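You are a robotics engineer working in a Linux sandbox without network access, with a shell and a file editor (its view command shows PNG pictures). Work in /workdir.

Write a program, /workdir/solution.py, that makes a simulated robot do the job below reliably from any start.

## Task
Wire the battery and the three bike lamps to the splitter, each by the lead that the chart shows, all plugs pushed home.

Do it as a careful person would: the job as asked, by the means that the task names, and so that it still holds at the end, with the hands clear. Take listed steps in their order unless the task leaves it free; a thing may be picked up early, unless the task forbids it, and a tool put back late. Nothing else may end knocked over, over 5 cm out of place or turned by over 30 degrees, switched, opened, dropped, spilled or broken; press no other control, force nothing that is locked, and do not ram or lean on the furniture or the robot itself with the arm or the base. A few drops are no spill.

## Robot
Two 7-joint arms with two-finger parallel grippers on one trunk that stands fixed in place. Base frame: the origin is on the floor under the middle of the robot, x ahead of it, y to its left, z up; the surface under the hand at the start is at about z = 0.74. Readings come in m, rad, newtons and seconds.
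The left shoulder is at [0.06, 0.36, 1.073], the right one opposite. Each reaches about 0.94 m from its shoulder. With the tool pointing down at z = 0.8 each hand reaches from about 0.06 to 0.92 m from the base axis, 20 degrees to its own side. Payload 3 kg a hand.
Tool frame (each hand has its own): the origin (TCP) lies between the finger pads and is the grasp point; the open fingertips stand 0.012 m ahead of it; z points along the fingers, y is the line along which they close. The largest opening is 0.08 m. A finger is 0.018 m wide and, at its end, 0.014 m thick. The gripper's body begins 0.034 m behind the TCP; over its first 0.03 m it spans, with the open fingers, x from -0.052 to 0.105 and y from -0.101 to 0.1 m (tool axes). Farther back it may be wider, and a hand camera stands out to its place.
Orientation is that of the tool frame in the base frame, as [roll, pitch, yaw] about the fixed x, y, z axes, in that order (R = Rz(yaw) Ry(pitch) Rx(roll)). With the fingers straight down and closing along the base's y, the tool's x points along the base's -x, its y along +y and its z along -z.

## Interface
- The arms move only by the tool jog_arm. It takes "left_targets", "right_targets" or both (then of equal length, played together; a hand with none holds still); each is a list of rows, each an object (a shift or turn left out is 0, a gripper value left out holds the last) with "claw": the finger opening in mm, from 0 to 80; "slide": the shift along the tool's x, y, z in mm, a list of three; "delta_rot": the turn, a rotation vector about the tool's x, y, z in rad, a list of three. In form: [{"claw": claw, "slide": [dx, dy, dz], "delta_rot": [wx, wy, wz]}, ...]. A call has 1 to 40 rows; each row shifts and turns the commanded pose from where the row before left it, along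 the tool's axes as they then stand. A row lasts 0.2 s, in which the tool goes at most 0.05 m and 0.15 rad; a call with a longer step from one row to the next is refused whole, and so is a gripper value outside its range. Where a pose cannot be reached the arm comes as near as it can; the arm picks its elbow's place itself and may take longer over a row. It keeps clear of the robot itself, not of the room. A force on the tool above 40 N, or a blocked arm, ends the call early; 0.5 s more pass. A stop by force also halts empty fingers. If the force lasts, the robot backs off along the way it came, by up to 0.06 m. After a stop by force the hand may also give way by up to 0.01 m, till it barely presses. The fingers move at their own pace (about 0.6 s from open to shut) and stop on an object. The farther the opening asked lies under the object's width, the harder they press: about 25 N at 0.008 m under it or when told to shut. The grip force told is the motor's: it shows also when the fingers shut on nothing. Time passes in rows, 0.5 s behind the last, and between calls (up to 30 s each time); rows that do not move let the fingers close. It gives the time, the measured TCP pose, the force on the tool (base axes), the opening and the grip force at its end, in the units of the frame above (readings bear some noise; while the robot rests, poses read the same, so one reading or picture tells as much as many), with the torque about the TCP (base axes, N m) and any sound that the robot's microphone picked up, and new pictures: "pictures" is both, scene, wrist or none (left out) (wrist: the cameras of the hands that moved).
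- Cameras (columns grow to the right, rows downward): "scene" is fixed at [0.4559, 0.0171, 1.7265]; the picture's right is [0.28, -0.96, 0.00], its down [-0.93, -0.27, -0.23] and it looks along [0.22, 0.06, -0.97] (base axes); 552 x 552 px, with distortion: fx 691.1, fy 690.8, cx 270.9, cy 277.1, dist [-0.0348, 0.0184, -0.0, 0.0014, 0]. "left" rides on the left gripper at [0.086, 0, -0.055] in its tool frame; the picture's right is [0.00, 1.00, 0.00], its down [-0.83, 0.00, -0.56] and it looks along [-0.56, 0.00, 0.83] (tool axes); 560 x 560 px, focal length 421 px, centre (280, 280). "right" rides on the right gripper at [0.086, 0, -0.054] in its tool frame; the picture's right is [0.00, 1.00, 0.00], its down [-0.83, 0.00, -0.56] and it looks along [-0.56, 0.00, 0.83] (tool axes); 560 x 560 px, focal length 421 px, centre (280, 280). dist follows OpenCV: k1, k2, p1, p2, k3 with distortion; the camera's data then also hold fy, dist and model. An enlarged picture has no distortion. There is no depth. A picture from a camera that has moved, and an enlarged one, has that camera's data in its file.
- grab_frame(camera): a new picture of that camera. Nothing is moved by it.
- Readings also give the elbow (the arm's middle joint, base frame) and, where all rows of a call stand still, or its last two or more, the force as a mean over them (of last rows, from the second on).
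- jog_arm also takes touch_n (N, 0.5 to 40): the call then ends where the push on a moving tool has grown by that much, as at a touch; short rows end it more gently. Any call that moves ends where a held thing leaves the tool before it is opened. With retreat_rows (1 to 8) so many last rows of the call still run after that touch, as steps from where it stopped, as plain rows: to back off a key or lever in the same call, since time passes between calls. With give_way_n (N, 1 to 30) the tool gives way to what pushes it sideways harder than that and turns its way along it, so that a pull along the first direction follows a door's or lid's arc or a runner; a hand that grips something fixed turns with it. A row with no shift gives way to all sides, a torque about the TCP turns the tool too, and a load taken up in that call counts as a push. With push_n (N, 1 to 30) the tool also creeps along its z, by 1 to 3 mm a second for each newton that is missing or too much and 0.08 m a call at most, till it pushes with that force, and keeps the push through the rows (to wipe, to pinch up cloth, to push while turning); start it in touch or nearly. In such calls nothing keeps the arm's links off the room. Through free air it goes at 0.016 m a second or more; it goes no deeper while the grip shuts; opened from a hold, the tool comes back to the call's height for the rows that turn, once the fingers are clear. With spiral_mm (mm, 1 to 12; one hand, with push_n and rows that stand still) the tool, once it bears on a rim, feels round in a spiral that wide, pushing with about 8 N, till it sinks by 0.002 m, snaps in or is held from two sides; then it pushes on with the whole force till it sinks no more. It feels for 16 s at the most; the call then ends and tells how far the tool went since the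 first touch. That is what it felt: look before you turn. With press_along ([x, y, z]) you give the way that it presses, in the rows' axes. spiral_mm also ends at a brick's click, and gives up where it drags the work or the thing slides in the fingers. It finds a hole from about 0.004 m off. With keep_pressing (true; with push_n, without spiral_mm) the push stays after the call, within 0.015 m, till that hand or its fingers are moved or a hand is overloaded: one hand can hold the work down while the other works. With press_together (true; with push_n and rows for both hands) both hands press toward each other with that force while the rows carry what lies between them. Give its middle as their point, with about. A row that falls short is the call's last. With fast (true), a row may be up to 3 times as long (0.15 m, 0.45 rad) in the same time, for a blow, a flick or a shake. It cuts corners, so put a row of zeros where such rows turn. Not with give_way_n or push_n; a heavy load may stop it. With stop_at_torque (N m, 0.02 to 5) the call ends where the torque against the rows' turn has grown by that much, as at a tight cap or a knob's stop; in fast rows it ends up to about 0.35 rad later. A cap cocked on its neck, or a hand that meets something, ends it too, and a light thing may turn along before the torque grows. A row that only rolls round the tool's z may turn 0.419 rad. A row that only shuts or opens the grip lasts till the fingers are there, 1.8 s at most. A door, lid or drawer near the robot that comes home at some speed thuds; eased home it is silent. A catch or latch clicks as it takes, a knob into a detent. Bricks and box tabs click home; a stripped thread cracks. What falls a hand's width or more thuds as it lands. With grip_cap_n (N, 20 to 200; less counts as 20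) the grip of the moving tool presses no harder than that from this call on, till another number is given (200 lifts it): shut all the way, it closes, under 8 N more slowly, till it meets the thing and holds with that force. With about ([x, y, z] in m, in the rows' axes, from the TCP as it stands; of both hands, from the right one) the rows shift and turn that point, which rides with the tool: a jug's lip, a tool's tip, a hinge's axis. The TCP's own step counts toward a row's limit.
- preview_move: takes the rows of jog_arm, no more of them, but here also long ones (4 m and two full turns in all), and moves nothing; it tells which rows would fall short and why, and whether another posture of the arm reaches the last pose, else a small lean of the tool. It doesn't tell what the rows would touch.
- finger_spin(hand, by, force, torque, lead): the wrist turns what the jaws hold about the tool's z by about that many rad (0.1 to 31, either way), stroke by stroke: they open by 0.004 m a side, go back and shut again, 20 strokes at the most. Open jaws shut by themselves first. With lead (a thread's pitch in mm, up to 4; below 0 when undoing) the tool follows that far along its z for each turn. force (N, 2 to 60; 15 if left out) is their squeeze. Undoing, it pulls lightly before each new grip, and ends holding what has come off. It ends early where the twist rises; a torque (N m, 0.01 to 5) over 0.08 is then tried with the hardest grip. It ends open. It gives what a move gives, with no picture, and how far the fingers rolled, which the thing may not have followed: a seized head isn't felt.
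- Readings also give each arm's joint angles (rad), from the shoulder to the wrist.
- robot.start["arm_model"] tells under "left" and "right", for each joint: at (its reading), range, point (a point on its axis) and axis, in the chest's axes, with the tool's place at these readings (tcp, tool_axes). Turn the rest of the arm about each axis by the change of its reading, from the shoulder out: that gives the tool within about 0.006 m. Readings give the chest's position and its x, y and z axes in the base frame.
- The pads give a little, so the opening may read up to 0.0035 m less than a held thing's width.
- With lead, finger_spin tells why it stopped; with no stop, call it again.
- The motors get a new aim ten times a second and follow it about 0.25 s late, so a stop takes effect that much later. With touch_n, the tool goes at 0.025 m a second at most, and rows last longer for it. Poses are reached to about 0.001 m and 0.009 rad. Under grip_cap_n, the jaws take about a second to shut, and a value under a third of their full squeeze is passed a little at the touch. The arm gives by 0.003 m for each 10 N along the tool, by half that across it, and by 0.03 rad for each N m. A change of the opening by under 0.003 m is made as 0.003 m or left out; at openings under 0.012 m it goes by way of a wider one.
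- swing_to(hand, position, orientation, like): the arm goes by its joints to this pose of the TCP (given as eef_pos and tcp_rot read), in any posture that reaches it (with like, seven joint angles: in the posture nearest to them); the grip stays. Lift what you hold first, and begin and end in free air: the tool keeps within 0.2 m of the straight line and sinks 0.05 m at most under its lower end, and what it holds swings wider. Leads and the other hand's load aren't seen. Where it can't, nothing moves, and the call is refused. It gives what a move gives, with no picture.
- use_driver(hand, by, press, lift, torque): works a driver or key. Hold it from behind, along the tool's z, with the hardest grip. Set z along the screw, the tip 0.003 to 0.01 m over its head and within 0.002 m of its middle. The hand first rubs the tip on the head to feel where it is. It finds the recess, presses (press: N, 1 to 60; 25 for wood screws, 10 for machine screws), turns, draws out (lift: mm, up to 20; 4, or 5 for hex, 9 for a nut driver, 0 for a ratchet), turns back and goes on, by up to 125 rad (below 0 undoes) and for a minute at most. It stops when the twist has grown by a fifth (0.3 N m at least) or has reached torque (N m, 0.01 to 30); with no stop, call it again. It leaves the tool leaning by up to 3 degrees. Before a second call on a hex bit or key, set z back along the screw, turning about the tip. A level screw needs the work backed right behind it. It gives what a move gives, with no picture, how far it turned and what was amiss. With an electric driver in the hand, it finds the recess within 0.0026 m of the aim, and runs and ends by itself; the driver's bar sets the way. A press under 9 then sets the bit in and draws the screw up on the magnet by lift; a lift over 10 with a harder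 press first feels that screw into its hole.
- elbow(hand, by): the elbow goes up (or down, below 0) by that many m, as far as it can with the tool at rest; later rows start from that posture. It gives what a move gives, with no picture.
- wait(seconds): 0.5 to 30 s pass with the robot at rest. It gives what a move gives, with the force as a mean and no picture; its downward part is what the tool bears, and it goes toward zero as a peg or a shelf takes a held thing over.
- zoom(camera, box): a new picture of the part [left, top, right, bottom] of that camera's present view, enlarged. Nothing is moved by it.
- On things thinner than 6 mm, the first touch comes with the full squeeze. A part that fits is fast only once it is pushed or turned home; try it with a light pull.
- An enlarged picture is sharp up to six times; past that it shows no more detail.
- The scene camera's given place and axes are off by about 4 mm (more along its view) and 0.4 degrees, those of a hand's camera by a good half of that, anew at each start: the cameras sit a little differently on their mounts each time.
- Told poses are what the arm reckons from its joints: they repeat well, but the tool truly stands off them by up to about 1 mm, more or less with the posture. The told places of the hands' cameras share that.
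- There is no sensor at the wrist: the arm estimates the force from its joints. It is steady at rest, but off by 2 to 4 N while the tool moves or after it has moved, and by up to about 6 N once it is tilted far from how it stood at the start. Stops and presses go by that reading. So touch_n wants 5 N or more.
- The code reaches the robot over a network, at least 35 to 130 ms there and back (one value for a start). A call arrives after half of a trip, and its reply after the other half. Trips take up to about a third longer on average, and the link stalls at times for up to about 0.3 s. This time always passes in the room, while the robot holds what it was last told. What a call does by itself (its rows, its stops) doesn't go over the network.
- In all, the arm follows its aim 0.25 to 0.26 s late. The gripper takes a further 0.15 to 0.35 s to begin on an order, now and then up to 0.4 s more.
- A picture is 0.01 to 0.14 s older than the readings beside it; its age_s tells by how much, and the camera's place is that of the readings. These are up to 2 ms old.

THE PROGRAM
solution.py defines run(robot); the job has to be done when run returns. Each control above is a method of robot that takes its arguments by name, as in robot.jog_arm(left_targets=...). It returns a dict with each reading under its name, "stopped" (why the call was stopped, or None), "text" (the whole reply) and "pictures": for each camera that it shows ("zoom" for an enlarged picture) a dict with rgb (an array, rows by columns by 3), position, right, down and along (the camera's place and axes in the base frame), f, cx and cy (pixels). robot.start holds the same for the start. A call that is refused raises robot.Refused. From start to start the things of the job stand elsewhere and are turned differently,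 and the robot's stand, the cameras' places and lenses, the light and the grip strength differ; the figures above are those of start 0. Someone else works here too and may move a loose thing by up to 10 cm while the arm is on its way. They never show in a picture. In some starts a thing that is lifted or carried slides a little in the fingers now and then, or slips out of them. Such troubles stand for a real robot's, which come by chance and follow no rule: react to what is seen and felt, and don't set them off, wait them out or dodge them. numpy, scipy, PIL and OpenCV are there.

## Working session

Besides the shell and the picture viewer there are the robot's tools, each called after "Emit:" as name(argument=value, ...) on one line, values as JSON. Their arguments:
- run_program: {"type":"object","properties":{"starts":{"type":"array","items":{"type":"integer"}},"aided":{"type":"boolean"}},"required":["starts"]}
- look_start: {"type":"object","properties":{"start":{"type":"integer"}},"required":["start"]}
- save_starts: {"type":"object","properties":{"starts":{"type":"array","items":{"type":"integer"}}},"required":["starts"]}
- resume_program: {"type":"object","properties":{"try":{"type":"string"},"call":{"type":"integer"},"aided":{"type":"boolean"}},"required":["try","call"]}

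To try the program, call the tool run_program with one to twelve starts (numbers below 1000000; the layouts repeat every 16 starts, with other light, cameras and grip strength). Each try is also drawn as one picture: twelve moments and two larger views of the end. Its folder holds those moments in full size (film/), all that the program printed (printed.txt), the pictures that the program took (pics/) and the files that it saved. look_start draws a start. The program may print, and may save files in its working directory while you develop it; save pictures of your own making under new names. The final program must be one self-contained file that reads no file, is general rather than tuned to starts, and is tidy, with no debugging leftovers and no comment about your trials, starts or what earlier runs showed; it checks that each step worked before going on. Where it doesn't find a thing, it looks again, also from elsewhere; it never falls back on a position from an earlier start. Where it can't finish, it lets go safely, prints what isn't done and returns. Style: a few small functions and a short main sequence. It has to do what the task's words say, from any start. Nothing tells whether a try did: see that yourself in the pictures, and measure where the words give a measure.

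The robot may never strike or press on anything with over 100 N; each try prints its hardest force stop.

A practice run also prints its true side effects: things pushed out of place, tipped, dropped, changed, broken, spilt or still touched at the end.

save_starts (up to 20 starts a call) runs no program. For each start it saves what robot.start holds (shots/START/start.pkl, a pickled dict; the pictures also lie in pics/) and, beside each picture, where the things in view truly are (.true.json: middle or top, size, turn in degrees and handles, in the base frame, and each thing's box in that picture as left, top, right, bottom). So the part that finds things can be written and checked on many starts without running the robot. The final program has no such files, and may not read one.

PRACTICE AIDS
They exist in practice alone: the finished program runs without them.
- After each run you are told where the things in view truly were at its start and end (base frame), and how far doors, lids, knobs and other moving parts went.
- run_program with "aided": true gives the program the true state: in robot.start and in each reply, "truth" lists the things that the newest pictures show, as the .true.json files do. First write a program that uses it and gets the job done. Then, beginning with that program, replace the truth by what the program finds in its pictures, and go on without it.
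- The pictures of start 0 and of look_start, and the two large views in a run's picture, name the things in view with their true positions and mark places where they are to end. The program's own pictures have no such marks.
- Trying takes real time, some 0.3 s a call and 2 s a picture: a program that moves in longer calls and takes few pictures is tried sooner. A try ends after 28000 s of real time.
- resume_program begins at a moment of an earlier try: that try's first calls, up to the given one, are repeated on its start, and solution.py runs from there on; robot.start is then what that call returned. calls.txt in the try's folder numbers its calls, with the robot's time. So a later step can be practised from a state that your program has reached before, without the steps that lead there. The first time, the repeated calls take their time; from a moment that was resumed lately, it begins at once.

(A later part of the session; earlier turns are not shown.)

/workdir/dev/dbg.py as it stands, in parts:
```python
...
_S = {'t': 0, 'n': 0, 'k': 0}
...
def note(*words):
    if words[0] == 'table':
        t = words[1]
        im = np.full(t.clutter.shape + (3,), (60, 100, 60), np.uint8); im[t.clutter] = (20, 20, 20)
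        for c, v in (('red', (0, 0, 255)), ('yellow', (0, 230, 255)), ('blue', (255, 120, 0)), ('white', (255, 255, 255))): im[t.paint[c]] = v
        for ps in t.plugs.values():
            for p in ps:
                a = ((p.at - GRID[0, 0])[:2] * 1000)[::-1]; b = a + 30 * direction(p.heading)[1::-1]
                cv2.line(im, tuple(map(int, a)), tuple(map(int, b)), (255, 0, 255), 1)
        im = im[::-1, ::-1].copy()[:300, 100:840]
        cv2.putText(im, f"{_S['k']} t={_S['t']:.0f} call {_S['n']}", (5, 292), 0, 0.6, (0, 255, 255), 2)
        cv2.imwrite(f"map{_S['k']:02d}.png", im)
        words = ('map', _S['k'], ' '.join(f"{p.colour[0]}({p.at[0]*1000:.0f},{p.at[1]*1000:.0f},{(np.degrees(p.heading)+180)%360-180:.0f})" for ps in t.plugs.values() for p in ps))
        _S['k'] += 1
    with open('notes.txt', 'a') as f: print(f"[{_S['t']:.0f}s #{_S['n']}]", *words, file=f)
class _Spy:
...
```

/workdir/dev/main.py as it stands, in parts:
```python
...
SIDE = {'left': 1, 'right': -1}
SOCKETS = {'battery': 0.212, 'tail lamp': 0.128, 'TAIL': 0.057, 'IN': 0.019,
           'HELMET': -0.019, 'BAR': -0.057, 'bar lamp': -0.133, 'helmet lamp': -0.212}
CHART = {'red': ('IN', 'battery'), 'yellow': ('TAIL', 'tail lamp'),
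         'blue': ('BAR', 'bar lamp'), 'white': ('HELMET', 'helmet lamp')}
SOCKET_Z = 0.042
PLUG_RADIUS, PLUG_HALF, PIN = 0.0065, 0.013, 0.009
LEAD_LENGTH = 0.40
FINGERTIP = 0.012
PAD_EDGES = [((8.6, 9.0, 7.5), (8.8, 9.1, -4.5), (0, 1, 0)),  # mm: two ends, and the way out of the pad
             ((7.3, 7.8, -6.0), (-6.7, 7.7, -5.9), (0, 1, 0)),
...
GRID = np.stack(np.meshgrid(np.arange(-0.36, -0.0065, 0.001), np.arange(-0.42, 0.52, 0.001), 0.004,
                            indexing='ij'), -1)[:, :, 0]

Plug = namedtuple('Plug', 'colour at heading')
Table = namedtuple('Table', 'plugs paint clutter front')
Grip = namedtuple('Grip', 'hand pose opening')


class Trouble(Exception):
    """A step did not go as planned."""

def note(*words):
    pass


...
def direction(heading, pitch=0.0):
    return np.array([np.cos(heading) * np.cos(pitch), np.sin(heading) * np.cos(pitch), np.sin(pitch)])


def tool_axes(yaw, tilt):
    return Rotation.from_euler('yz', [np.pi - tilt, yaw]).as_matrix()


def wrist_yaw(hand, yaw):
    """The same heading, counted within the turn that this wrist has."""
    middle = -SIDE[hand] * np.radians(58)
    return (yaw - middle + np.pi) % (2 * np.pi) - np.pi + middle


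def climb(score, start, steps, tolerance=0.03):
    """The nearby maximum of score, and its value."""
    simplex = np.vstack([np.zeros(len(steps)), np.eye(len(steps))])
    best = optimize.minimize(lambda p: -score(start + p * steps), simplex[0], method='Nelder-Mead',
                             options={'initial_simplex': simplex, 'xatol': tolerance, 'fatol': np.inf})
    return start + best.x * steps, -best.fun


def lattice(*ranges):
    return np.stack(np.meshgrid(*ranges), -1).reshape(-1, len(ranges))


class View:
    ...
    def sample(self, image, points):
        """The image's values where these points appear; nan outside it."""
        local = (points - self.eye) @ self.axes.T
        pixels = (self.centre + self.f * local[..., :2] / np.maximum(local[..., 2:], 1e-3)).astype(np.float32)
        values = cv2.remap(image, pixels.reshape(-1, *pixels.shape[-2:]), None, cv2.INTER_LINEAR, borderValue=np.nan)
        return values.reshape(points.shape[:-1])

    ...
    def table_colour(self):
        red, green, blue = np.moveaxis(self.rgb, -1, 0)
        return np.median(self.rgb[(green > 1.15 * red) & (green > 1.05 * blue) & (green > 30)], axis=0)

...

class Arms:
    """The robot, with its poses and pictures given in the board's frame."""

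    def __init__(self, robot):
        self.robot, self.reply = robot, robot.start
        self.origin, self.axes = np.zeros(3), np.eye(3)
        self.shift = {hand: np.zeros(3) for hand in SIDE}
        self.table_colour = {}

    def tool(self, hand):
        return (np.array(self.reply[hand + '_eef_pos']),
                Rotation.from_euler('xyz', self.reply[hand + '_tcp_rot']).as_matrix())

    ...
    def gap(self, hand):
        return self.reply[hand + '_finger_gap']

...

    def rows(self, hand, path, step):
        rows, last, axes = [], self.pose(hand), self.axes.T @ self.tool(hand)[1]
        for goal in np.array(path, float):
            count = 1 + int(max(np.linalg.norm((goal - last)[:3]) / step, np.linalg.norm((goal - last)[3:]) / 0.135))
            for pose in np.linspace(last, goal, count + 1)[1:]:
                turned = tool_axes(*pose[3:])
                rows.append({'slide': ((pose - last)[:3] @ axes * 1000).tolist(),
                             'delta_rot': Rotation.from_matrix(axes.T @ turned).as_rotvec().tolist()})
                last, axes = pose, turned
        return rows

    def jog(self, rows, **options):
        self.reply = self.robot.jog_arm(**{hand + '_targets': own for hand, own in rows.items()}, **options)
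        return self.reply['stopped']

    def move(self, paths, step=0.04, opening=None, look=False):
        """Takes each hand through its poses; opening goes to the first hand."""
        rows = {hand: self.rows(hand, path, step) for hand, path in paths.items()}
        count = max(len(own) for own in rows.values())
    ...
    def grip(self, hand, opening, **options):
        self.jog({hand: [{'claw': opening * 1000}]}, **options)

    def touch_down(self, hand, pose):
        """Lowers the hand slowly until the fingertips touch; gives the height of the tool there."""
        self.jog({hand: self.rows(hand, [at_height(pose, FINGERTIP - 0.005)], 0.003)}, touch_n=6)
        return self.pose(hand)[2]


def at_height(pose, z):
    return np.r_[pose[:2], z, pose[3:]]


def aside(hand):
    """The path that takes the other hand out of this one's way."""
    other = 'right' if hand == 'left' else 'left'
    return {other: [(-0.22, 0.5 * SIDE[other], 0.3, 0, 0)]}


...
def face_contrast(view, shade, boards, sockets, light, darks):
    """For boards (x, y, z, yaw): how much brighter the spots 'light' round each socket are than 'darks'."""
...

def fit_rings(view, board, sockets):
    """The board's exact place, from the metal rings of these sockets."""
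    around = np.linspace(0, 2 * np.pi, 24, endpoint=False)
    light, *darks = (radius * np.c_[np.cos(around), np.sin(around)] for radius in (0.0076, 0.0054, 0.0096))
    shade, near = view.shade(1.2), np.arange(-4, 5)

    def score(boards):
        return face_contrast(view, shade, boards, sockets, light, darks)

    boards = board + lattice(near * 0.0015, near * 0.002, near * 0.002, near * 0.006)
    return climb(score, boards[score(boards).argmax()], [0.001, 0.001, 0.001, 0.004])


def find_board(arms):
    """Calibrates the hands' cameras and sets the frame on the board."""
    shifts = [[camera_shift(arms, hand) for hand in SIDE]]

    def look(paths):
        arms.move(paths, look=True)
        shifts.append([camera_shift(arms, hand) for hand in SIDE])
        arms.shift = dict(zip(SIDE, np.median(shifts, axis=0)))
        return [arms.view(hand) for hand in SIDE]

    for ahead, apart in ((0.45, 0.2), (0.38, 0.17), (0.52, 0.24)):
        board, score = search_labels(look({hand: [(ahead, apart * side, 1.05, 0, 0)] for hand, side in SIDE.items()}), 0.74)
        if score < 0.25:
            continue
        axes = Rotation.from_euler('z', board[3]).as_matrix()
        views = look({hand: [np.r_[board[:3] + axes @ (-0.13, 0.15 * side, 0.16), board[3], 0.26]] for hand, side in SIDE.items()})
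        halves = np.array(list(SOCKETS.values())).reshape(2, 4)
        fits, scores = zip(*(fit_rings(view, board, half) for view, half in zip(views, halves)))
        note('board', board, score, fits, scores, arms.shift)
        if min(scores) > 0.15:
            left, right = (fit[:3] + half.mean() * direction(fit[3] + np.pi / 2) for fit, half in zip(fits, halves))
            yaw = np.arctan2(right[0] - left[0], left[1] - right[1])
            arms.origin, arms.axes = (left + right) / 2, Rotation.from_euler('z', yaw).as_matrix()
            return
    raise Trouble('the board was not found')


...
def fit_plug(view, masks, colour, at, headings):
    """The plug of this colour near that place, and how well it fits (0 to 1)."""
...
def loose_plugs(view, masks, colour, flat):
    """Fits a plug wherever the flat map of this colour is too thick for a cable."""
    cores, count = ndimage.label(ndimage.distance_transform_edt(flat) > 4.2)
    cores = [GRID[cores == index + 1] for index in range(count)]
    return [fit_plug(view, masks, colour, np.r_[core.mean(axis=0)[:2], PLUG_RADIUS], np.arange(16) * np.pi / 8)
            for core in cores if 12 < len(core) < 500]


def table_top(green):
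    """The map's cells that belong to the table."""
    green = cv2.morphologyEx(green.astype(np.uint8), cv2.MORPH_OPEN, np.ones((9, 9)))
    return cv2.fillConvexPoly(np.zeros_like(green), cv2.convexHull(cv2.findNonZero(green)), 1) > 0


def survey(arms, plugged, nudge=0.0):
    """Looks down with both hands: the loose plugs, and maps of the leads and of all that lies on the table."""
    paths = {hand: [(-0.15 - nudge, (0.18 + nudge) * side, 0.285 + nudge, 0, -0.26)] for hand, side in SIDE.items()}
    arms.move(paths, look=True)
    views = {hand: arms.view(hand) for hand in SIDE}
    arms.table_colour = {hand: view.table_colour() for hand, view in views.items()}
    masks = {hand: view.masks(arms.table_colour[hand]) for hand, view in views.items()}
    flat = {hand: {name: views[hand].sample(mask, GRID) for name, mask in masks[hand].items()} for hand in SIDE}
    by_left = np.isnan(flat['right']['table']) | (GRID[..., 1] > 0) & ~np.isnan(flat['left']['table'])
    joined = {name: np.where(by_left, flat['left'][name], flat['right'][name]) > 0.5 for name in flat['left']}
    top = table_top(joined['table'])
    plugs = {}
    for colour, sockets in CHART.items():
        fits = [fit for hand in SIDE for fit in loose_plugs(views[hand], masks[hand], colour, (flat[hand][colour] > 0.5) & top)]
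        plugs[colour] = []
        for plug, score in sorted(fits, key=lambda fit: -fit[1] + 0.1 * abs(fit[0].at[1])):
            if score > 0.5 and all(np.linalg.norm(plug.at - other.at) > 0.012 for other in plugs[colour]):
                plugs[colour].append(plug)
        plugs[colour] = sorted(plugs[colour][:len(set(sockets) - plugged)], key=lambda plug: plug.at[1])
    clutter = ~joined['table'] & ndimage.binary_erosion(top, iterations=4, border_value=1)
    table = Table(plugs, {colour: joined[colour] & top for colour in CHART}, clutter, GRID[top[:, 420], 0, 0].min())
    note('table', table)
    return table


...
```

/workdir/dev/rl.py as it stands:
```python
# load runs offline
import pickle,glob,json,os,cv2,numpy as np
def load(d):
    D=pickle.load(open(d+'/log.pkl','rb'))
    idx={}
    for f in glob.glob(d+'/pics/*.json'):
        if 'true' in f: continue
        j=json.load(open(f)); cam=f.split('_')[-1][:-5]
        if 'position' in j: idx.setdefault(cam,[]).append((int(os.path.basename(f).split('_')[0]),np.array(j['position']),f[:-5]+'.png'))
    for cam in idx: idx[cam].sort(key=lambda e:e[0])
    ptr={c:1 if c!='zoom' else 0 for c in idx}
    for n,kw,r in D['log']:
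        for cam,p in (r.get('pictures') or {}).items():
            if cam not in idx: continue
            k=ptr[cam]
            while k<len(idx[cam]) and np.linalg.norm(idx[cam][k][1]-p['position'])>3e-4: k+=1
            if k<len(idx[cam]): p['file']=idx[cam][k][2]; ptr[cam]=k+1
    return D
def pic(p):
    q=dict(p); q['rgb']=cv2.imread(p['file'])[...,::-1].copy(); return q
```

```bash
cd /workdir && cp dev/main.py dev/main_v1.py && python3 - <<'EOF'
s=open('dev/main.py').read()
head=s[:s.index('def survey(arms')]
head=head.replace("""Plug = namedtuple('Plug', 'colour at heading')
Table = namedtuple('Table', 'plugs paint clutter front')
Grip = namedtuple('Grip', 'hand pose opening')
""","""Plug = namedtuple('Plug', 'colour at heading')  # heading is None where only the cable's end is seen
Table = namedtuple('Table', 'plugs seated paint clutter front')
Move = namedtuple('Move', 'cost skill hand pose plug goal')
""")
head=head.replace('''class Arms:
    """The robot, with its poses and pictures given in the board's frame."""
''','''class Arms:
    """The robot, with its poses and pictures given in the board's frame, and what it has done so far."""
''').replace("""        self.table_colour = {}

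""","""        self.table_colour, self.plugged, self.tried = {}, set(), []

""")
head=head.replace("""        self.reply = self.robot.jog_arm(**{hand + '_targets': own for hand, own in rows.items()}, **options)
        return self.reply['stopped']
""","""        try:
            self.reply = self.robot.jog_arm(**{hand + '_targets': own for hand, own in rows.items()}, **options)
        except self.robot.Refused as refusal:
            raise Trouble(refusal)
        return self.reply['stopped']
""")
a=head.index("    def touch_down("); b=head.index("def at_height")
head=head[:a]+'''    def lower(self, hand, pose):
        """Creeps down to this pose, stopping at a touch; gives how far above it the hand ended."""
        near = at_height(pose, pose[2] + 0.006)
        rows = self.rows(hand, [near], 0.0025) + self.rows(hand, [pose], 0.0009, near)
        if self.jog({hand: rows}, touch_n=6):
            self.jog({hand: [{'slide': [0, 0, -0.5]}]})
        return self.pose(hand)[2] - pose[2]


'''+head[b:]
head=head.replace("""    def rows(self, hand, path, step):
        rows, last, axes = [], self.pose(hand), self.axes.T @ self.tool(hand)[1]
""","""    def rows(self, hand, path, step, start=None):
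        rows, last = [], self.pose(hand) if start is None else start
        axes = self.axes.T @ self.tool(hand)[1] if start is None else tool_axes(*start[3:])
""")
a=head.index("def fit_rings("); b=head.index("def find_board")
head=head[:a]+'''def fit_rings(view, board, sockets, free):
    """The board's exact place, from the metal rings of these sockets; free tells which values may change."""
    around = np.linspace(0, 2 * np.pi, 24, endpoint=False)
    light, *darks = (radius * np.c_[np.cos(around), np.sin(around)] for radius in (0.0076, 0.0054, 0.0096))
    shade, steps = view.shade(1.2), np.multiply(free, (0.0015, 0.002, 0.002, 0.006))

    def score(boards):
        return face_contrast(view, shade, boards, sockets, light, darks)

    boards = board + lattice(*[np.unique(step * np.arange(-4, 5)) for step in steps])
    return climb(score, boards[score(boards).argmax()], steps / 2)


'''+head[b:]
head=head.replace("fit_rings(view, board, half) for","fit_rings(view, board, half, (1, 1, 1, 1)) for")
tail='''def without_specks(flat):
    blobs, _ = ndimage.label(ndimage.binary_opening(flat, np.ones((2, 2))))
    return (blobs > 0) & (np.bincount(blobs.ravel())[blobs] > 60)


def look_down(arms, nudge):
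    """Looks down with both hands: the loose and the seated plugs, and maps of the leads and of all on the table."""
    arms.move({hand: [(-0.125 - nudge, (0.18 + nudge) * side, 0.285 + nudge, 0, -0.26)] for hand, side in SIDE.items()}, look=True)
    views = {hand: arms.view(hand) for hand in SIDE}
    arms.table_colour = {hand: view.table_colour() for hand, view in views.items()}
    masks = {hand: view.masks(arms.table_colour[hand]) for hand, view in views.items()}
    flat = {hand: {name: views[hand].sample(mask, GRID) for name, mask in masks[hand].items()} for hand in SIDE}
    by_left = np.isnan(flat['right']['table']) | (GRID[..., 1] > 0) & ~np.isnan(flat['left']['table'])
    joined = {name: np.where(by_left, flat['left'][name], flat['right'][name]) > 0.5 for name in flat['left']}
    top = table_top(joined['table'])
    inner = ndimage.binary_erosion(top, iterations=4, border_value=1)
    plugs, seated = {colour: [] for colour in CHART}, set()
    for colour, sockets in CHART.items():
        fits = [fit for hand in SIDE for fit in loose_plugs(views[hand], masks[hand], colour, (flat[hand][colour] > 0.5) & top)]
        for plug, score in sorted(fits, key=lambda fit: -fit[1] + 0.1 * abs(fit[0].at[1])):
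            if score > 0.5 and all(np.linalg.norm(plug.at - other.at) > 0.012 for other in plugs[colour]):
                plugs[colour].append(plug)
        for name in sockets:
            body = lattice(np.linspace(-0.023, -0.003, 8), SOCKETS[name] + np.linspace(-0.003, 0.003, 3), SOCKET_Z)
            cover = max(np.nan_to_num(views[hand].sample(masks[hand][colour], body)).mean() for hand in SIDE)
            if cover > 0.6:
                seated.add(name)
            note('cover', name, name in arms.plugged, cover)
    paint = {colour: without_specks(joined[colour] & inner) for colour in CHART}
    return Table(plugs, seated, paint, ~joined['table'] & inner, GRID[top[:, 420], 0, 0].min())


def survey(arms):
    """What lies where now. Looks again where a plug is missing; the cable's end stands in for one that stays hidden."""
    for nudge in (0, 0.03):
        table = look_down(arms, nudge)
        if arms.plugged <= table.seated and all(
                len(table.plugs[colour]) >= len(set(CHART[colour]) - arms.plugged) for colour in CHART):
            break
        note('look again')
    arms.plugged &= table.seated
    for colour, plugs in table.plugs.items():
        cells, loose = GRID[table.paint[colour]], len(set(CHART[colour]) - arms.plugged)
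        while len(plugs) < loose and len(cells):
            ends = [plug.at for plug in plugs] + [socket(name) for name in arms.plugged & set(CHART[colour])]
            apart = np.min([np.linalg.norm(cells - end, axis=1) for end in ends or [cells.mean(axis=0)]], axis=0)
            plugs.append(Plug(colour, cells[apart.argmax()], None))
        plugs[:] = sorted(plugs[:loose], key=lambda plug: plug.at[1])
    note('table', table)
    return table


# ---------------------------------------------------------------- choosing moves

def socket(name):
    return np.array([0, SOCKETS[name], SOCKET_Z])


def patch(at, heading, along, across, step=0.001):
    """Points, so far apart, of a rectangle that lies at this place and heading."""
    local = lattice(*(np.linspace(low, high, 1 + round((high - low) / step)) for low, high in (along, across)))
    return at[:2] + local @ np.array([direction(heading)[:2], direction(heading + np.pi / 2)[:2]])


def covered(flat, points):
    """How many of the points fall on set cells of a map."""
    return int(ndimage.map_coordinates(flat.view(np.uint8), (points - GRID[0, 0, :2]).T * 1000, order=0).sum())


def hand_fits(arms, pose):
    """Whether the upright hand's body and camera, down at the table, miss the units and the plugs in them."""
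    body = np.vstack([patch(pose, pose[3], (-0.032, 0.032), (-0.104, 0.104), 0.01),
                      patch(pose, pose[3], (-0.106, 0.053), (-0.03, 0.03), 0.01)])
    return body[:, 0].max() < -0.003 and not any(
        np.any((body[:, 0] > -0.036) & (abs(body[:, 1] - SOCKETS[name]) < 0.012)) for name in arms.plugged)


def crowding(table, colour, at, heading, radius):
    """A cost for what lies under the open fingers, or between them and is not this lead."""
    reach = radius + FINGER_ROOM + 0.0145
    beside = sum(covered(table.clutter, patch(at, heading, (-0.01, 0.01), across))
                 for across in ((radius + 0.0035, reach), (-reach, -radius - 0.0035)))
    between = patch(at, heading, (-0.01, 0.01), (-radius - 0.003, radius + 0.003))
    others = sum(covered(flat, between) for other, flat in table.paint.items() if other != colour)
    return 0.004 * max(beside + others - 8, 0)


def grips(arms, table, skill, plug, goal, at, heading, radius, cost):
    """The ways to grip across the lead at this spot and take it to the goal."""
    for skew in np.radians([0, 10, -10, 20, -20]):
        if hand_fits(arms, np.r_[at, heading + skew]):
            hindrance = crowding(table, plug.colour, at, heading + skew, radius) + 0.08 * abs(skew)
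            for hand, side in SIDE.items():
                yaw, stretch = wrist_yaw(hand, heading + skew), max(arms.stretch(hand, at), arms.stretch(hand, goal))
                if stretch < 0.79 and -3.75 < side * yaw < 1.85:
                    yield Move(cost + hindrance + 0.01 * stretch, skill, hand, np.r_[at[:2], FINGERTIP, yaw, 0], plug, goal)


def plug_grips(arms, table, skill, plug, goal):
    if plug.heading is not None:
        yield from grips(arms, table, skill, plug, goal, plug.at - 0.002 * direction(plug.heading), plug.heading, PLUG_RADIUS, 0)


def cable_spots(arms, table, plug):
    """Places where the plug's cable lies on the table, each with the heading toward the plug."""
    cells = GRID[table.paint[plug.colour]]
    ends = [(other.at, 0.035) for other in table.plugs[plug.colour] if other.heading is not None]
    ends += [(socket(name), 0.13) for name in arms.plugged & set(CHART[plug.colour])]
    for cell in cells[np.unique(np.round(cells / 0.008), axis=0, return_index=True)[1]]:
        near = cells[np.linalg.norm(cells - cell, axis=1) < 0.011]
        if len(near) > 50 and all(np.linalg.norm(cell - end) > distance for end, distance in ends):
            at = near.mean(axis=0)
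            axis = np.linalg.svd(near - at, full_matrices=False)[2][0]
            axis *= np.sign(axis @ (plug.at - at))
            yield at, np.arctan2(axis[1], axis[0])


def rakes(arms, table, plug, at, radius, cost):
    """The ways to set shut fingers down between the board and this spot of the lead, and draw it forward."""
    goal = np.array([-0.135 if arms.plugged else -0.11, 0.93 * at[1], 0])
    wired = [flat for colour, flat in table.paint.items() if arms.plugged & set(CHART[colour])]
    for behind in (0.016, 0.012, 0.009, 0.006):
        start = np.array([min(at[0] + radius + behind, -0.0205), at[1], 0])
        if goal[0] < at[0] and start[0] - at[0] > 0.003 and at[1] < 0.28 and (
                start[0] < -0.075 or all(abs(SOCKETS[name] - at[1]) > 0.12 for name in arms.plugged)):
            under = covered(table.clutter, patch(start, 0, (-0.005, 0.009), (-0.015, 0.015)))
            snagged = sum(covered(flat, patch(start, 0, (goal[0] - start[0] - 0.01, 0), (-0.016, 0.016))) for flat in wired)
            hand = min(SIDE, key=lambda hand: arms.stretch(hand, start))
            yield Move(cost + 0.003 * max(under - 8, 0) + 0.001 * snagged + 0.5 * (0.016 - behind), rake, hand,
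                       np.r_[start, 0, 0.43 if start[0] > -0.045 else 0.21], plug, goal)


def moves(arms, table, plug, place):
    """All moves that get a plug to, or nearer to, this place."""
    yield from plug_grips(arms, table, carry_plug, plug, place)
    if plug.heading is not None:
        yield from rakes(arms, table, plug, plug.at - 0.008 * direction(plug.heading), PLUG_RADIUS, 0.08)
    for at, heading in cable_spots(arms, table, plug):
        distance = np.linalg.norm(at - plug.at)
        yield from grips(arms, table, carry_cable, plug, place, at, heading, CABLE_RADIUS, 0.03 + distance)
        yield from rakes(arms, table, plug, at, CABLE_RADIUS, 0.08 + distance)


def cheapest(arms, options):
    """The best move or None, where each earlier move of its kind at the same spot counts against it."""
    def repeats(move):
        return sum(old.skill is move.skill and np.linalg.norm((old.pose - move.pose)[:2]) < 0.015 for old in arms.tried)

    return min((move._replace(cost=move.cost + 0.06 * repeats(move)) for move in options), key=lambda move: move.cost, default=None)


# ---------------------------------------------------------------- handling the leads

def rake(arms, move):
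    """Draws what lies in front of the move's spot away from the board with shut fingers."""
    def on_table(x, y, tilt, lift):
        return np.array([x, y, FINGERTIP * np.cos(tilt) + 0.009 * np.sin(tilt) + lift, 0, tilt])

    hand, (x, y, _, _, tilt), (end_x, end_y, _) = move.hand, move.pose, move.goal
    arms.move({hand: [on_table(x, y, tilt, 0.1), on_table(x, y, tilt, 0.016)], **aside(hand)}, opening=0)
    above = arms.lower(hand, on_table(x, y, tilt, -0.001))
    note('above', above)
    lift = min(above - 0.001, 0.0012)
    arms.move({hand: [on_table(x - 0.003, y, tilt, above - 0.001), on_table(x - 0.012, y, tilt, lift),
                      on_table(min(x - 0.02, -0.055), y, 0.21, lift), on_table(end_x, end_y, 0.21, lift),
                      on_table(end_x + 0.006, end_y, 0.21, 0.004), on_table(end_x + 0.006, end_y, 0.21, 0.05)]}, step=0.01)


def pinch(arms, hand, pose, radius):
    """Comes down to the pose and shuts on something of that radius."""
    arms.move({hand: [at_height(pose, 0.026)]}, step=0.02)
    above = arms.lower(hand, pose)
    note('above', above)
    if above > radius + 0.001:
        raise Trouble('the fingers came down on something')
    arms.grip(hand, 0, pictures='wrist')
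    note('gap', arms.gap(hand))
    if not -0.0036 < arms.gap(hand) - 2 * radius < 0.001:
        raise Trouble('the grip missed')


def pick_plug(arms, move):
    """Looks at the plug from close by and grips it; gives how far the tool is ahead of and above its middle."""
    hand, plug = move.hand, move.plug
    arms.move({hand: [at_height(move.pose, 0.12), at_height(move.pose, 0.065)], **aside(hand)},
              opening=2 * (PLUG_RADIUS + FINGER_ROOM), look=True)
    view = arms.view(hand)
    seen, score = fit_plug(view, view.masks(arms.table_colour[hand]), plug.colour, plug.at, [plug.heading])
    note('hover', (seen.at - plug.at)[:2] * 1000, np.degrees(seen.heading - plug.heading), score)
    pose = move.pose + np.r_[(seen.at - plug.at)[:2], 0.001, seen.heading - plug.heading, 0]
    if score < 0.5 or np.linalg.norm(seen.at - plug.at) > 0.006 or abs(seen.heading - plug.heading) > 0.2:
        raise Trouble('the plug is no longer there')
    pinch(arms, hand, pose, PLUG_RADIUS)
    pose = arms.pose(hand)
    return np.array([(pose[:3] - seen.at) @ direction(pose[3]), 0, pose[2] - PLUG_RADIUS])


def within_reach(arms, path, colour, length):
    """The path, drawn in where a lead of this length that is plugged in at its other end would go taut."""
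    path = np.array(path, float)
    for name in arms.plugged & set(CHART[colour]):
        mouth = socket(name) - (0.04, 0, 0)
        away = path[:, :3] - mouth
        path[:, :3] = mouth + away * np.minimum(1, max(length - 0.07, 0.1) / np.linalg.norm(away, axis=1))[:, None]
    return path


def let_go(arms, hand):
    arms.grip(hand, max(arms.gap(hand) + 0.008, 0.014))
    pose = arms.pose(hand)
    arms.move({hand: [at_height(pose, max(pose[2], 0.11))]})


def lay_down(arms, move, overhang):
    """Lays the held lead down so that its plug, overhang beyond the fingers, points outward at the goal."""
    hand, (x, y, _) = move.hand, move.goal
    side, height = np.sign(y), 0.055 + min(overhang, 0.1)
    above = np.array([x, y - side * min(overhang, 0.025), height, wrist_yaw(hand, side * np.pi / 2), 0])
    down = np.array([x, y - side * overhang, FINGERTIP + 0.003, above[3], 0])
    path = within_reach(arms, [at_height(arms.pose(hand), height), above, down], move.plug.colour, LEAD_LENGTH - overhang)
    while not hand_fits(arms, path[-1]):
        path[1:, 0] -= 0.005
    arms.move({hand: [*path[:-1], at_height(path[-1], 0.028)]}, step=0.025)
    arms.lower(hand, path[-1])
    let_go(arms, hand)


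def carry_plug(arms, move):
    pick_plug(arms, move)
    lay_down(arms, move, 0)


def carry_cable(arms, move):
    arms.move({move.hand: [at_height(move.pose, 0.12), at_height(move.pose, 0.065)], **aside(move.hand)},
              opening=2 * (CABLE_RADIUS + FINGER_ROOM))
    pinch(arms, move.hand, at_height(move.pose, FINGERTIP - 0.001), CABLE_RADIUS)
    lay_down(arms, move, np.linalg.norm((move.pose[:3] - move.plug.at)[:2]))


def push_home(arms, hand, ready):
    """Pushes the held plug in from the ready pose, harder if it sticks; tells whether it snapped home."""
    arms.move({hand: [ready]}, step=0.01)
    for force in (24, 30):
        arms.jog({hand: [{}] * 3}, push_n=force, spiral_mm=6, press_along=[-1, 0, 0])
        note('pushed', force, (arms.pose(hand) - ready) * 1000, 'snap' in arms.reply['text'], arms.reply['stopped'][:70])
        if 'snap' in arms.reply['text']:
            return True
        if arms.pose(hand)[0] < ready[0] + 0.006:
            break
    return False


def plug_in(arms, move):
    """Carries a plug to the socket at the goal, aims by the socket's ring and pushes it home."""
    hand, name = move.hand, min(SOCKETS, key=lambda name: abs(SOCKETS[name] - move.goal[1]))
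    ready = np.r_[move.goal + pick_plug(arms, move) - (PLUG_HALF + PIN + 0.003, 0, 0), 0, 0]
    start, back = arms.pose(hand), np.array([0.018, 0, 0, 0, 0])
    turned = np.array([start[0] - 0.01, 0.75 * start[1] + 0.25 * ready[1], 0.12, 0.3 * start[3], 0])
    path = [at_height(start, 0.055), turned, ready + (-0.03, 0, 0.05, 0, 0), ready - back]
    arms.move({hand: within_reach(arms, path, move.plug.colour, LEAD_LENGTH)}, step=0.025, look=True)
    offset, score = fit_rings(arms.view(hand), np.zeros(4), [SOCKETS[name]], (0, 0.3, 0.3, 0))
    note('ring', name, offset[1:3] * 1000, score)
    if score > 0.2:
        ready[:3] += offset[:3]
    if not push_home(arms, hand, ready):
        arms.move({hand: [arms.pose(hand) - back]}, step=0.005)
        raise Trouble(f'the {move.plug.colour} plug did not go into {name}')
    arms.plugged.add(name)
    let_go(arms, hand)


def recover(arms):
    """After trouble: sets down what a hand still holds, away from the board, and lifts the hands."""
    for hand in SIDE:
        pose = arms.pose(hand)
        if arms.reply[hand + '_grasp_force'] > 5 and arms.gap(hand) > 0.001 and pose[2] > 0.02:
            pose[0] = min(pose[0], -0.15)
            arms.move({hand: [at_height(pose, max(pose[2], 0.06)), at_height(pose, 0.028)]}, step=0.02)
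            arms.lower(hand, at_height(pose, FINGERTIP + 0.003))
        if pose[2] < 0.2:
            let_go(arms, hand)


def attempt(arms, move):
    """Makes the move, and looks at what came of it."""
    note('move', move)
    arms.tried.append(move)
    try:
        move.skill(arms, move)
    except Trouble as trouble:
        note('trouble', trouble)
        recover(arms)
    return survey(arms)


# ---------------------------------------------------------------- the job

def lane_moves(arms, table, colour, lane, rank):
    """Moves for those plugs of a lead that are not yet in its lane. The lead of rank 0 need only be within grasp."""
    plugs = table.plugs[colour]
    for plug, other, side in zip(plugs, plugs[::-1], (-1, 1)):
        straight = side * other.at[1] + np.sqrt(max(LEAD_LENGTH ** 2 - (other.at[0] - lane) ** 2, 0)) - 0.005
        place = np.array([lane, side * np.clip(straight, 0.197, 0.24), PLUG_RADIUS])
        if rank == 0 and plug.at[0] > lane - 0.016:
            ready = any(move.cost < EASY for move in plug_grips(arms, table, None, plug, place))
        else:
            ready = abs(plug.at[0] - lane) < 0.016 and side * plug.at[1] > 0.16
        if not ready:
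            yield from (move._replace(cost=move.cost - 0.07 * rank + 0.1 * plug.at[0]) for move in moves(arms, table, plug, place))


def lay_out(arms):
    """Spreads the leads in lanes clear of the board; gives the colours, the nearest lane first, and the table."""
    table = survey(arms)
    order = sorted(CHART, key=lambda colour: -GRID[table.paint[colour]][:, 0].mean())
    lanes = np.linspace(-0.122, max(table.front + 0.027, -0.26), len(order))
    for _ in range(26):
        move = cheapest(arms, (move for rank, (colour, lane) in enumerate(zip(order, lanes))
                               for move in lane_moves(arms, table, colour, lane, rank)))
        if move is None:
            break
        table = attempt(arms, move)
    return order, table


def open_place(table, colour, side):
    """A place on this side of the table that is clear of the other leads."""
    others = np.any([flat for other, flat in table.paint.items() if other != colour], axis=0)
    room = np.minimum(ndimage.distance_transform_edt(~others) / 1000, 0.04)
    x, y = GRID[..., 0], side * GRID[..., 1]
    allowed = (x < -0.145) & (x > table.front + 0.027) & (y > 0.16) & (y < 0.25)
    return GRID[allowed][(room - 0.1 * np.hypot(x + 0.15, y - 0.2))[allowed].argmax()]


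def wiring_move(arms, table, colour):
    """The next move for a lead: its far end goes into the splitter, then its near end into the battery or lamp."""
    free = [name for name in CHART[colour] if name not in arms.plugged]
    if not free or not table.plugs[colour]:
        return None
    side = np.sign(SOCKETS[CHART[colour][1]]) * (-1 if len(free) == 2 else 1)
    plug = max(table.plugs[colour], key=lambda plug: side * plug.at[1])
    direct = [move._replace(cost=move.cost - EASY) for move in plug_grips(arms, table, plug_in, plug, socket(free[0]))]
    return cheapest(arms, [*direct, *moves(arms, table, plug, open_place(table, colour, side))])


def wire(arms, order, table):
    """Plugs the leads in, in this order; a lead that will not go in is taken up again after the others."""
    for colour in order * 3:
        for _ in range(8):
            move = wiring_move(arms, table, colour)
            if move is None:
                break
            table = attempt(arms, move)


def run(robot):
    arms = Arms(robot)
    try:
        find_board(arms)
        wire(arms, *lay_out(arms))
    except Trouble as trouble:
        print('Stopped:', trouble)
    missing = [name for name in SOCKETS if name not in arms.plugged]
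    print('Not plugged in: ' + ', '.join(missing) if missing else 'All eight plugs are home.')
'''
head=head.replace("LEAD_LENGTH = 0.40\nFINGERTIP = 0.012\n","CABLE_RADIUS, LEAD_LENGTH = 0.00225, 0.40\nFINGERTIP, FINGER_ROOM = 0.012, 0.004\nEASY = 0.05  # the cost of a move, reckoned in metres of cable, up to which a grip counts as clean\n")
open('dev/main.py','w').write(head+tail)
d=open('dev/dbg.py').read()
d=d.replace("""b = a + 30 * direction(p.heading)[1::-1]""","""b = a + (30 * direction(p.heading)[1::-1] if p.heading is not None else 9)""")
d=d.replace("""' '.join(f"{p.colour[0]}({p.at[0]*1000:.0f},{p.at[1]*1000:.0f},{(np.degrees(p.heading)+180)%360-180:.0f})" for ps in t.plugs.values() for p in ps))""","""' '.join(_p(p) for ps in t.plugs.values() for p in ps))""")
d=d.replace("def note(*words):\n","""def _p(p): return f"{p.colour[0]}({p.at[0]*1000:.0f},{p.at[1]*1000:.0f}," + ('?)' if p.heading is None else f"{(np.degrees(p.heading)+180)%360-180:.0f})")
def note(*words):
    if words[0] == 'cover' and (words[3] > 0.85 if words[2] else words[3] < 0.3): return
    if words[0] == 'move':
        m = words[1]
        words = ('move', m.skill.__name__, m.hand[0].upper(), f"c={m.cost:.2f}", _p(m.plug), f"at({m.pose[0]*1000:.0f},{m.pose[1]*1000:.0f},{np.degrees(m.pose[3]):.0f}) to({m.goal[0]*1000:.0f},{m.goal[1]*1000:.0f})")
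    words = [f"{w:.4f}" if isinstance(w, (float, np.floating)) else np.round(w, 1) if isinstance(w, np.ndarray) and words[0] != 'board' else w for w in words]
""")
d=d.replace("""cv2.putText(im, f"{_S['k']} t={_S['t']:.0f} call {_S['n']}", (5, 292), 0, 0.6, (0, 255, 255), 2)\n        ""","")
open('dev/dbg.py','w').write(d)
EOF
cat > dev/t8.py <<'EOF'
# offline: replay survey pictures through the planner
import sys,time; sys.path.insert(0,'dev')
import rl,numpy as np
src=open('dev/main.py').read()+open('dev/dbg.py').read().replace("'notes.txt'","'/dev/stdout'").replace('f"map{','f"/tmp/map{')
G={}; exec(src,G)
D=rl.load(sys.argv[1]); L=D['log']
S=[r for n,kw,r in L if len(r.get('pictures') or {})==2 and abs(r['left_eef_pos'][2]-r['right_eef_pos'][2])<0.01 and r['left_eef_pos'][2]>1.0][1:]
class Rb: start=S[0]; Refused=Exception
a=G['Arms'](Rb); a.origin,a.axes,a.shift=D['origin'],D['axes'],D['shift']
a.move=lambda *x,**k:None
for k in map(int,sys.argv[2:]):
    r=dict(S[k]); r['pictures']={h:rl.pic(p) for h,p in r['pictures'].items()}; a.reply=r
    a.plugged=G['look_down'](a,0).seated
    t0=time.time(); table=G['survey'](a); t1=time.time()
    CH=G['CHART']; GRID=G['GRID']
    if not a.plugged:
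        order = sorted(CH, key=lambda colour: -GRID[table.paint[colour]][:, 0].mean())
        lanes = np.linspace(-0.122, max(table.front + 0.027, -0.26), len(order))
        for rank,(c,l) in enumerate(zip(order,lanes)):
            m=G['cheapest'](a,G['lane_moves'](a,table,c,l,rank))
            if m: G['note']('move',m)
    else:
        for c in CH:
            m=G['wiring_move'](a,table,c)
            if m: G['note']('move',m)
    print('plugged',a.plugged,'time',t1-t0,time.time()-t1)
EOF
python3 dev/t8.py runs/005_start0 0 24 36 40 | cat; python3 dev/t8.py runs/005_start2 7 | cat
```

```text
[0s #0] map 0 r(-57,-107,-93) r(-60,292,75) y(-151,-206,-90) y(-152,199,91) b(-55,-266,-92) b(-32,139,87) w(-104,-197,-87) w(-21,194,59)
[0s #0] move rake R c=0.07 b(-55,-266,-92) at(-32,-258,0) to(-110,-240)
[0s #0] move rake R c=0.00 r(-57,-107,-93) at(-34,-99,0) to(-110,-92)
[0s #0] move rake R c=-0.07 w(-104,-197,-87) at(-82,-189,0) to(-110,-175)
[0s #0] move carry_plug L c=-0.22 y(-152,199,91) at(-152,197,91) to(-234,197)
[0s #0] map 1 r(-162,-199,-92) r(-161,199,108) y(-236,-199,-89) y(-235,205,91) b(-125,-235,-140) b(-28,133,96) w(-204,-200,-103) w(-39,171,64)
[0s #0] move rake R c=0.35 b(-28,133,96) at(-20,-132,0) to(-110,-123)
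[0s #0] move carry_cable R c=-0.02 w(-204,-200,-103) at(-197,-164,-104) to(-159,-206)
[0s #0] move carry_plug R c=-0.15 r(-162,-199,-92) at(-162,-197,-92) to(-197,-197)
[0s #0] cover IN False 1.0000
[0s #0] cover battery False 1.0000
[0s #0] map 2 y(-235,-199,-90) y(-235,205,92) b(-125,-235,-137) b(-28,133,95) w(-207,-199,-105) w(-202,197,101)
[0s #0] move carry_cable R c=0.07 y(-235,-199,-90) at(-236,-164,-90) to(-153,-198)
[0s #0] move rake R c=0.35 b(-28,133,95) at(-21,-132,0) to(-135,-123)
[0s #0] move plug_in L c=-0.04 w(-202,197,101) at(-202,195,101) to(0,-19)
[0s #0] cover TAIL False 1.0000
[0s #0] cover tail lamp False 1.0000
[0s #0] cover HELMET False 1.0000
[0s #0] cover helmet lamp False 1.0000
[0s #0] map 3 b(-125,-235,-138) b(-28,133,95)
[0s #0] move rake R c=1.37 b(-28,133,95) at(-77,-201,0) to(-135,-187)
plugged set() time 0.7788872718811035 0.6025073528289795
plugged set() time 0.7246956825256348 0.5054607391357422
plugged {'IN', 'battery'} time 0.5975620746612549 0.3539271354675293
plugged {'IN', 'TAIL', 'HELMET', 'battery', 'tail lamp', 'helmet lamp'} time 0.38619065284729004 0.04727649688720703
[0s #0] map 0 r(-164,-225,-101) r(-113,176,90) y(-196,-200,-102) y(-197,200,97) b(-31,-219,-91) b(-130,170,106) w(-233,-198,-92) w(-235,203,106)
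[0s #0] move rake R c=0.12 b(-31,-219,-91) at(-20,-172,0) to(-110,-160)
[0s #0] move carry_cable L c=0.09 r(-113,176,90) at(-122,44,84) to(-159,197)
plugged set() time 0.7528281211853027 0.23503589630126953
```

```bash
cd /workdir && cat dev/main.py dev/dbg.py > solution.py
```

```text
(no output)
```

Emit:
run_program(starts=[0,1,2,3], aided=true)

```text
start 0: the program ran to its end; ended at 476 s after 193 calls; force stops 1, the hardest at 40 N; side effects: none; picture: runs/007_start0/film.png
truly, at the start (base frame, m): blue lead middle [0.719, 0.017, 0.743]; blue plug middle [0.73, 0.218, 0.746], turned -3.0 degrees; blue plug middle [0.708, -0.185, 0.746], turned 177.0 degrees; red lead middle [0.698, 0.174, 0.743]; red plug middle [0.704, 0.37, 0.746], turned -16.0 degrees; red plug middle [0.707, -0.026, 0.746], turned 175.0 degrees; white lead middle [0.677, 0.084, 0.744]; white plug middle [0.742, 0.272, 0.746], turned -31.0 degrees; white plug middle [0.659, -0.114, 0.746], turned -178.0 degrees; yellow lead middle [0.612, 0.077, 0.743]; yellow plug middle [0.611, 0.279, 0.746], turned 0.0 degrees; yellow plug middle [0.612, -0.124, 0.746], turned -180.0 degrees; pedal platform middle [0.777, 0.51, 0.81], turned -90.0 degrees
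truly, at the end (base frame, m): blue lead middle [0.644, -0.009, 0.762]; blue plug middle [0.749, 0.023, 0.782], turned -90.0 degrees; blue plug middle [0.749, -0.053, 0.782], turned -90.0 degrees; red lead middle [0.654, 0.196, 0.76]; red plug middle [0.749, 0.292, 0.782], turned -90.0 degrees; red plug middle [0.749, 0.099, 0.782], turned -90.0 degrees; white lead middle [0.652, -0.034, 0.767]; white plug middle [0.749, 0.061, 0.782], turned -90.0 degrees; white plug middle [0.749, -0.132, 0.782], turned -90.0 degrees; yellow lead middle [0.645, 0.162, 0.762]; yellow plug middle [0.749, 0.208, 0.782], turned -90.0 degrees; yellow plug middle [0.749, 0.137, 0.782], turned -90.0 degrees; pedal platform middle [0.777, 0.51, 0.81], turned -90.0 degrees; wiring chart middle [0.948, 0.034, 0.873], turned -96.0 degrees
All eight plugs are home.

start 1: the program ran to its end; ended at 524 s after 211 calls; force stops 3, the hardest at 40 N; side effects: none; picture: runs/007_start1/film.png
truly, at the start (base frame, m): blue lead middle [0.642, 0.003, 0.743]; blue plug middle [0.64, 0.205, 0.746], turned 0.0 degrees; blue plug middle [0.643, -0.199, 0.746], turned -180.0 degrees; red lead middle [0.597, 0.072, 0.743]; red plug middle [0.607, 0.273, 0.746], turned -2.0 degrees; red plug middle [0.59, -0.13, 0.746], turned 179.0 degrees; white lead middle [0.572, -0.029, 0.743]; white plug middle [0.547, 0.171, 0.746], turned 7.0 degrees; white plug middle [0.598, -0.229, 0.746], turned -172.0 degrees; yellow lead middle [0.477, 0.007, 0.743]; yellow plug middle [0.477, 0.209, 0.746], turned 0.0 degrees; yellow plug middle [0.476, -0.195, 0.746], turned 180.0 degrees; pedal platform middle [0.677, 0.46, 0.81], turned -90.0 degrees; spindle nut middle [0.594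, 0.49, 0.763], turned -90.0 degrees; wiring chart middle [0.856, 0.087, 0.873], turned -88.0 degrees
truly, at the end (base frame, m): blue lead middle [0.544, -0.059, 0.761]; blue plug middle [0.649, -0.027, 0.782], turned -90.0 degrees; blue plug middle [0.649, -0.103, 0.781], turned -89.0 degrees; red lead middle [0.553, 0.146, 0.76]; red plug middle [0.649, 0.242, 0.782], turned -91.0 degrees; red plug middle [0.649, 0.049, 0.782], turned -90.0 degrees; white lead middle [0.553, -0.076, 0.766]; white plug middle [0.649, 0.011, 0.782], turned -90.0 degrees; white plug middle [0.649, -0.182, 0.781], turned -89.0 degrees; yellow lead middle [0.546, 0.109, 0.763]; yellow plug middle [0.649, 0.158, 0.782], turned -90.0 degrees; yellow plug middle [0.649, 0.087, 0.782], turned -89.0 degrees; pedal platform middle [0.677, 0.46, 0.81], turned -90.0 degrees; spindle nut middle [0.594, 0.49, 0.763], turned -90.0 degrees; wiring chart middle [0.856, 0.087, 0.873], turned -88.0 degrees
All eight plugs are home.

start 2: the program ran to its end; ended at 454 s after 180 calls; force stops 0; side effects: none; picture: runs/007_start2/film.png
truly, at the start (base frame, m): blue lead middle [0.577, -0.024, 0.744]; blue plug middle [0.57, 0.178, 0.747], turned 1.0 degrees; blue plug middle [0.58, -0.226, 0.746], turned -179.0 degrees; red lead middle [0.563, 0.044, 0.743]; red plug middle [0.595, 0.243, 0.746], turned -8.0 degrees; red plug middle [0.534, -0.156, 0.746], turned 171.0 degrees; white lead middle [0.482, -0.076, 0.744]; white plug middle [0.442, 0.12, 0.746], turned 7.0 degrees; white plug middle [0.518, -0.274, 0.746], turned -170.0 degrees; yellow lead middle [0.496, 0.033, 0.743]; yellow plug middle [0.507, 0.235, 0.746], turned -5.0 degrees; yellow plug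 middle [0.473, -0.167, 0.746], turned 172.0 degrees; pedal platform middle [0.627, 0.41, 0.81], turned -90.0 degrees; spindle nut middle [0.544, 0.44, 0.763], turned -90.0 degrees; wiring chart middle [0.831, 0.003, 0.873], turned -91.0 degrees; leaflet middle [0.836, 0.58, 0.873], turned -90.0 degrees
truly, at the end (base frame, m): blue lead middle [0.494, -0.108, 0.762]; blue plug middle [0.599, -0.077, 0.782], turned -90.0 degrees; blue plug middle [0.599, -0.153, 0.782], turned -90.0 degrees; red lead middle [0.503, 0.092, 0.765]; red plug middle [0.599, 0.192, 0.782], turned 91.0 degrees; red plug middle [0.599, -0.001, 0.782], turned 90.0 degrees; white lead middle [0.502, -0.133, 0.767]; white plug middle [0.599, -0.039, 0.782], turned -90.0 degrees; white plug middle [0.599, -0.232, 0.782], turned -90.0 degrees; yellow lead middle [0.494, 0.064, 0.764]; yellow plug middle [0.599, 0.108, 0.782], turned -90.0 degrees; yellow plug middle [0.599, 0.037, 0.782], turned -90.0 degrees; pedal platform middle [0.627, 0.41, 0.81], turned -90.0 degrees; spindle nut middle [0.544, 0.44, 0.763], turned -90.0 degrees; wiring chart middle [0.831, 0.003, 0.873], turned -91.0 degrees
All eight plugs are home.

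start 3: the program ran to its end; ended at 540 s after 216 calls; force stops 1, the hardest at 40 N; side effects: none; picture: runs/007_start3/film.png
truly, at the start (base frame, m): blue lead middle [0.586, -0.015, 0.743]; blue plug middle [0.592, 0.187, 0.746], turned -2.0 degrees; blue plug middle [0.578, -0.216, 0.746], turned 178.0 degrees; red lead middle [0.547, 0.081, 0.744]; red plug middle [0.572, 0.281, 0.746], turned -1.0 degrees; red plug middle [0.526, -0.119, 0.746], turned 177.0 degrees; white lead middle [0.473, -0.035, 0.743]; white plug middle [0.508, 0.164, 0.746], turned -10.0 degrees; white plug middle [0.439, -0.234, 0.746], turned 170.0 degrees; yellow lead middle [0.551, 0.077, 0.743]; yellow plug middle [0.512, 0.274, 0.746], turned 1.0 degrees; yellow plug middle [0.595, -0.12, 0.747], turned -172.0 degrees; pedal platform middle [0.627, 0.46, 0.81], turned -90.0 degrees; spindle nut middle [0.544, 0.49, 0.763], turned -90.0 degrees; wiring chart middle [0.806, 0.038, 0.873], turned -94.0 degrees; orange t-shirt middle [0.527, -0.578, 0.742], its own corners (two of the hem, then the upper outer ends) [[0.759, -0.744, 0.742], [0.759, -0.411, 0.742], [0.412, -0.325, 0.743], [0.412, -0.83, 0.743]], the middle of its top edge [0.324, -0.578, 0.742], 100% lying open
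truly, at the end (base frame, m): blue lead middle [0.494, -0.057, 0.764]; blue plug middle [0.599, -0.027, 0.782], turned -90.0 degrees; blue plug middle [0.599, -0.103, 0.783], turned -91.0 degrees; red lead middle [0.502, 0.145, 0.767]; red plug middle [0.598, 0.243, 0.782], turned -91.0 degrees; red plug middle [0.599, 0.049, 0.782], turned -90.0 degrees; white lead middle [0.501, -0.082, 0.768]; white plug middle [0.599, 0.011, 0.782], turned -90.0 degrees; white plug middle [0.599, -0.182, 0.782], turned -90.0 degrees; yellow lead middle [0.495, 0.115, 0.762]; yellow plug middle [0.599, 0.159, 0.782], turned -91.0 degrees; yellow plug middle [0.599, 0.087, 0.782], turned -90.0 degrees; pedal platform middle [0.627, 0.46, 0.81], turned -90.0 degrees; wiring chart middle [0.806, 0.038, 0.873], turned -94.0 degrees
All eight plugs are home.
```

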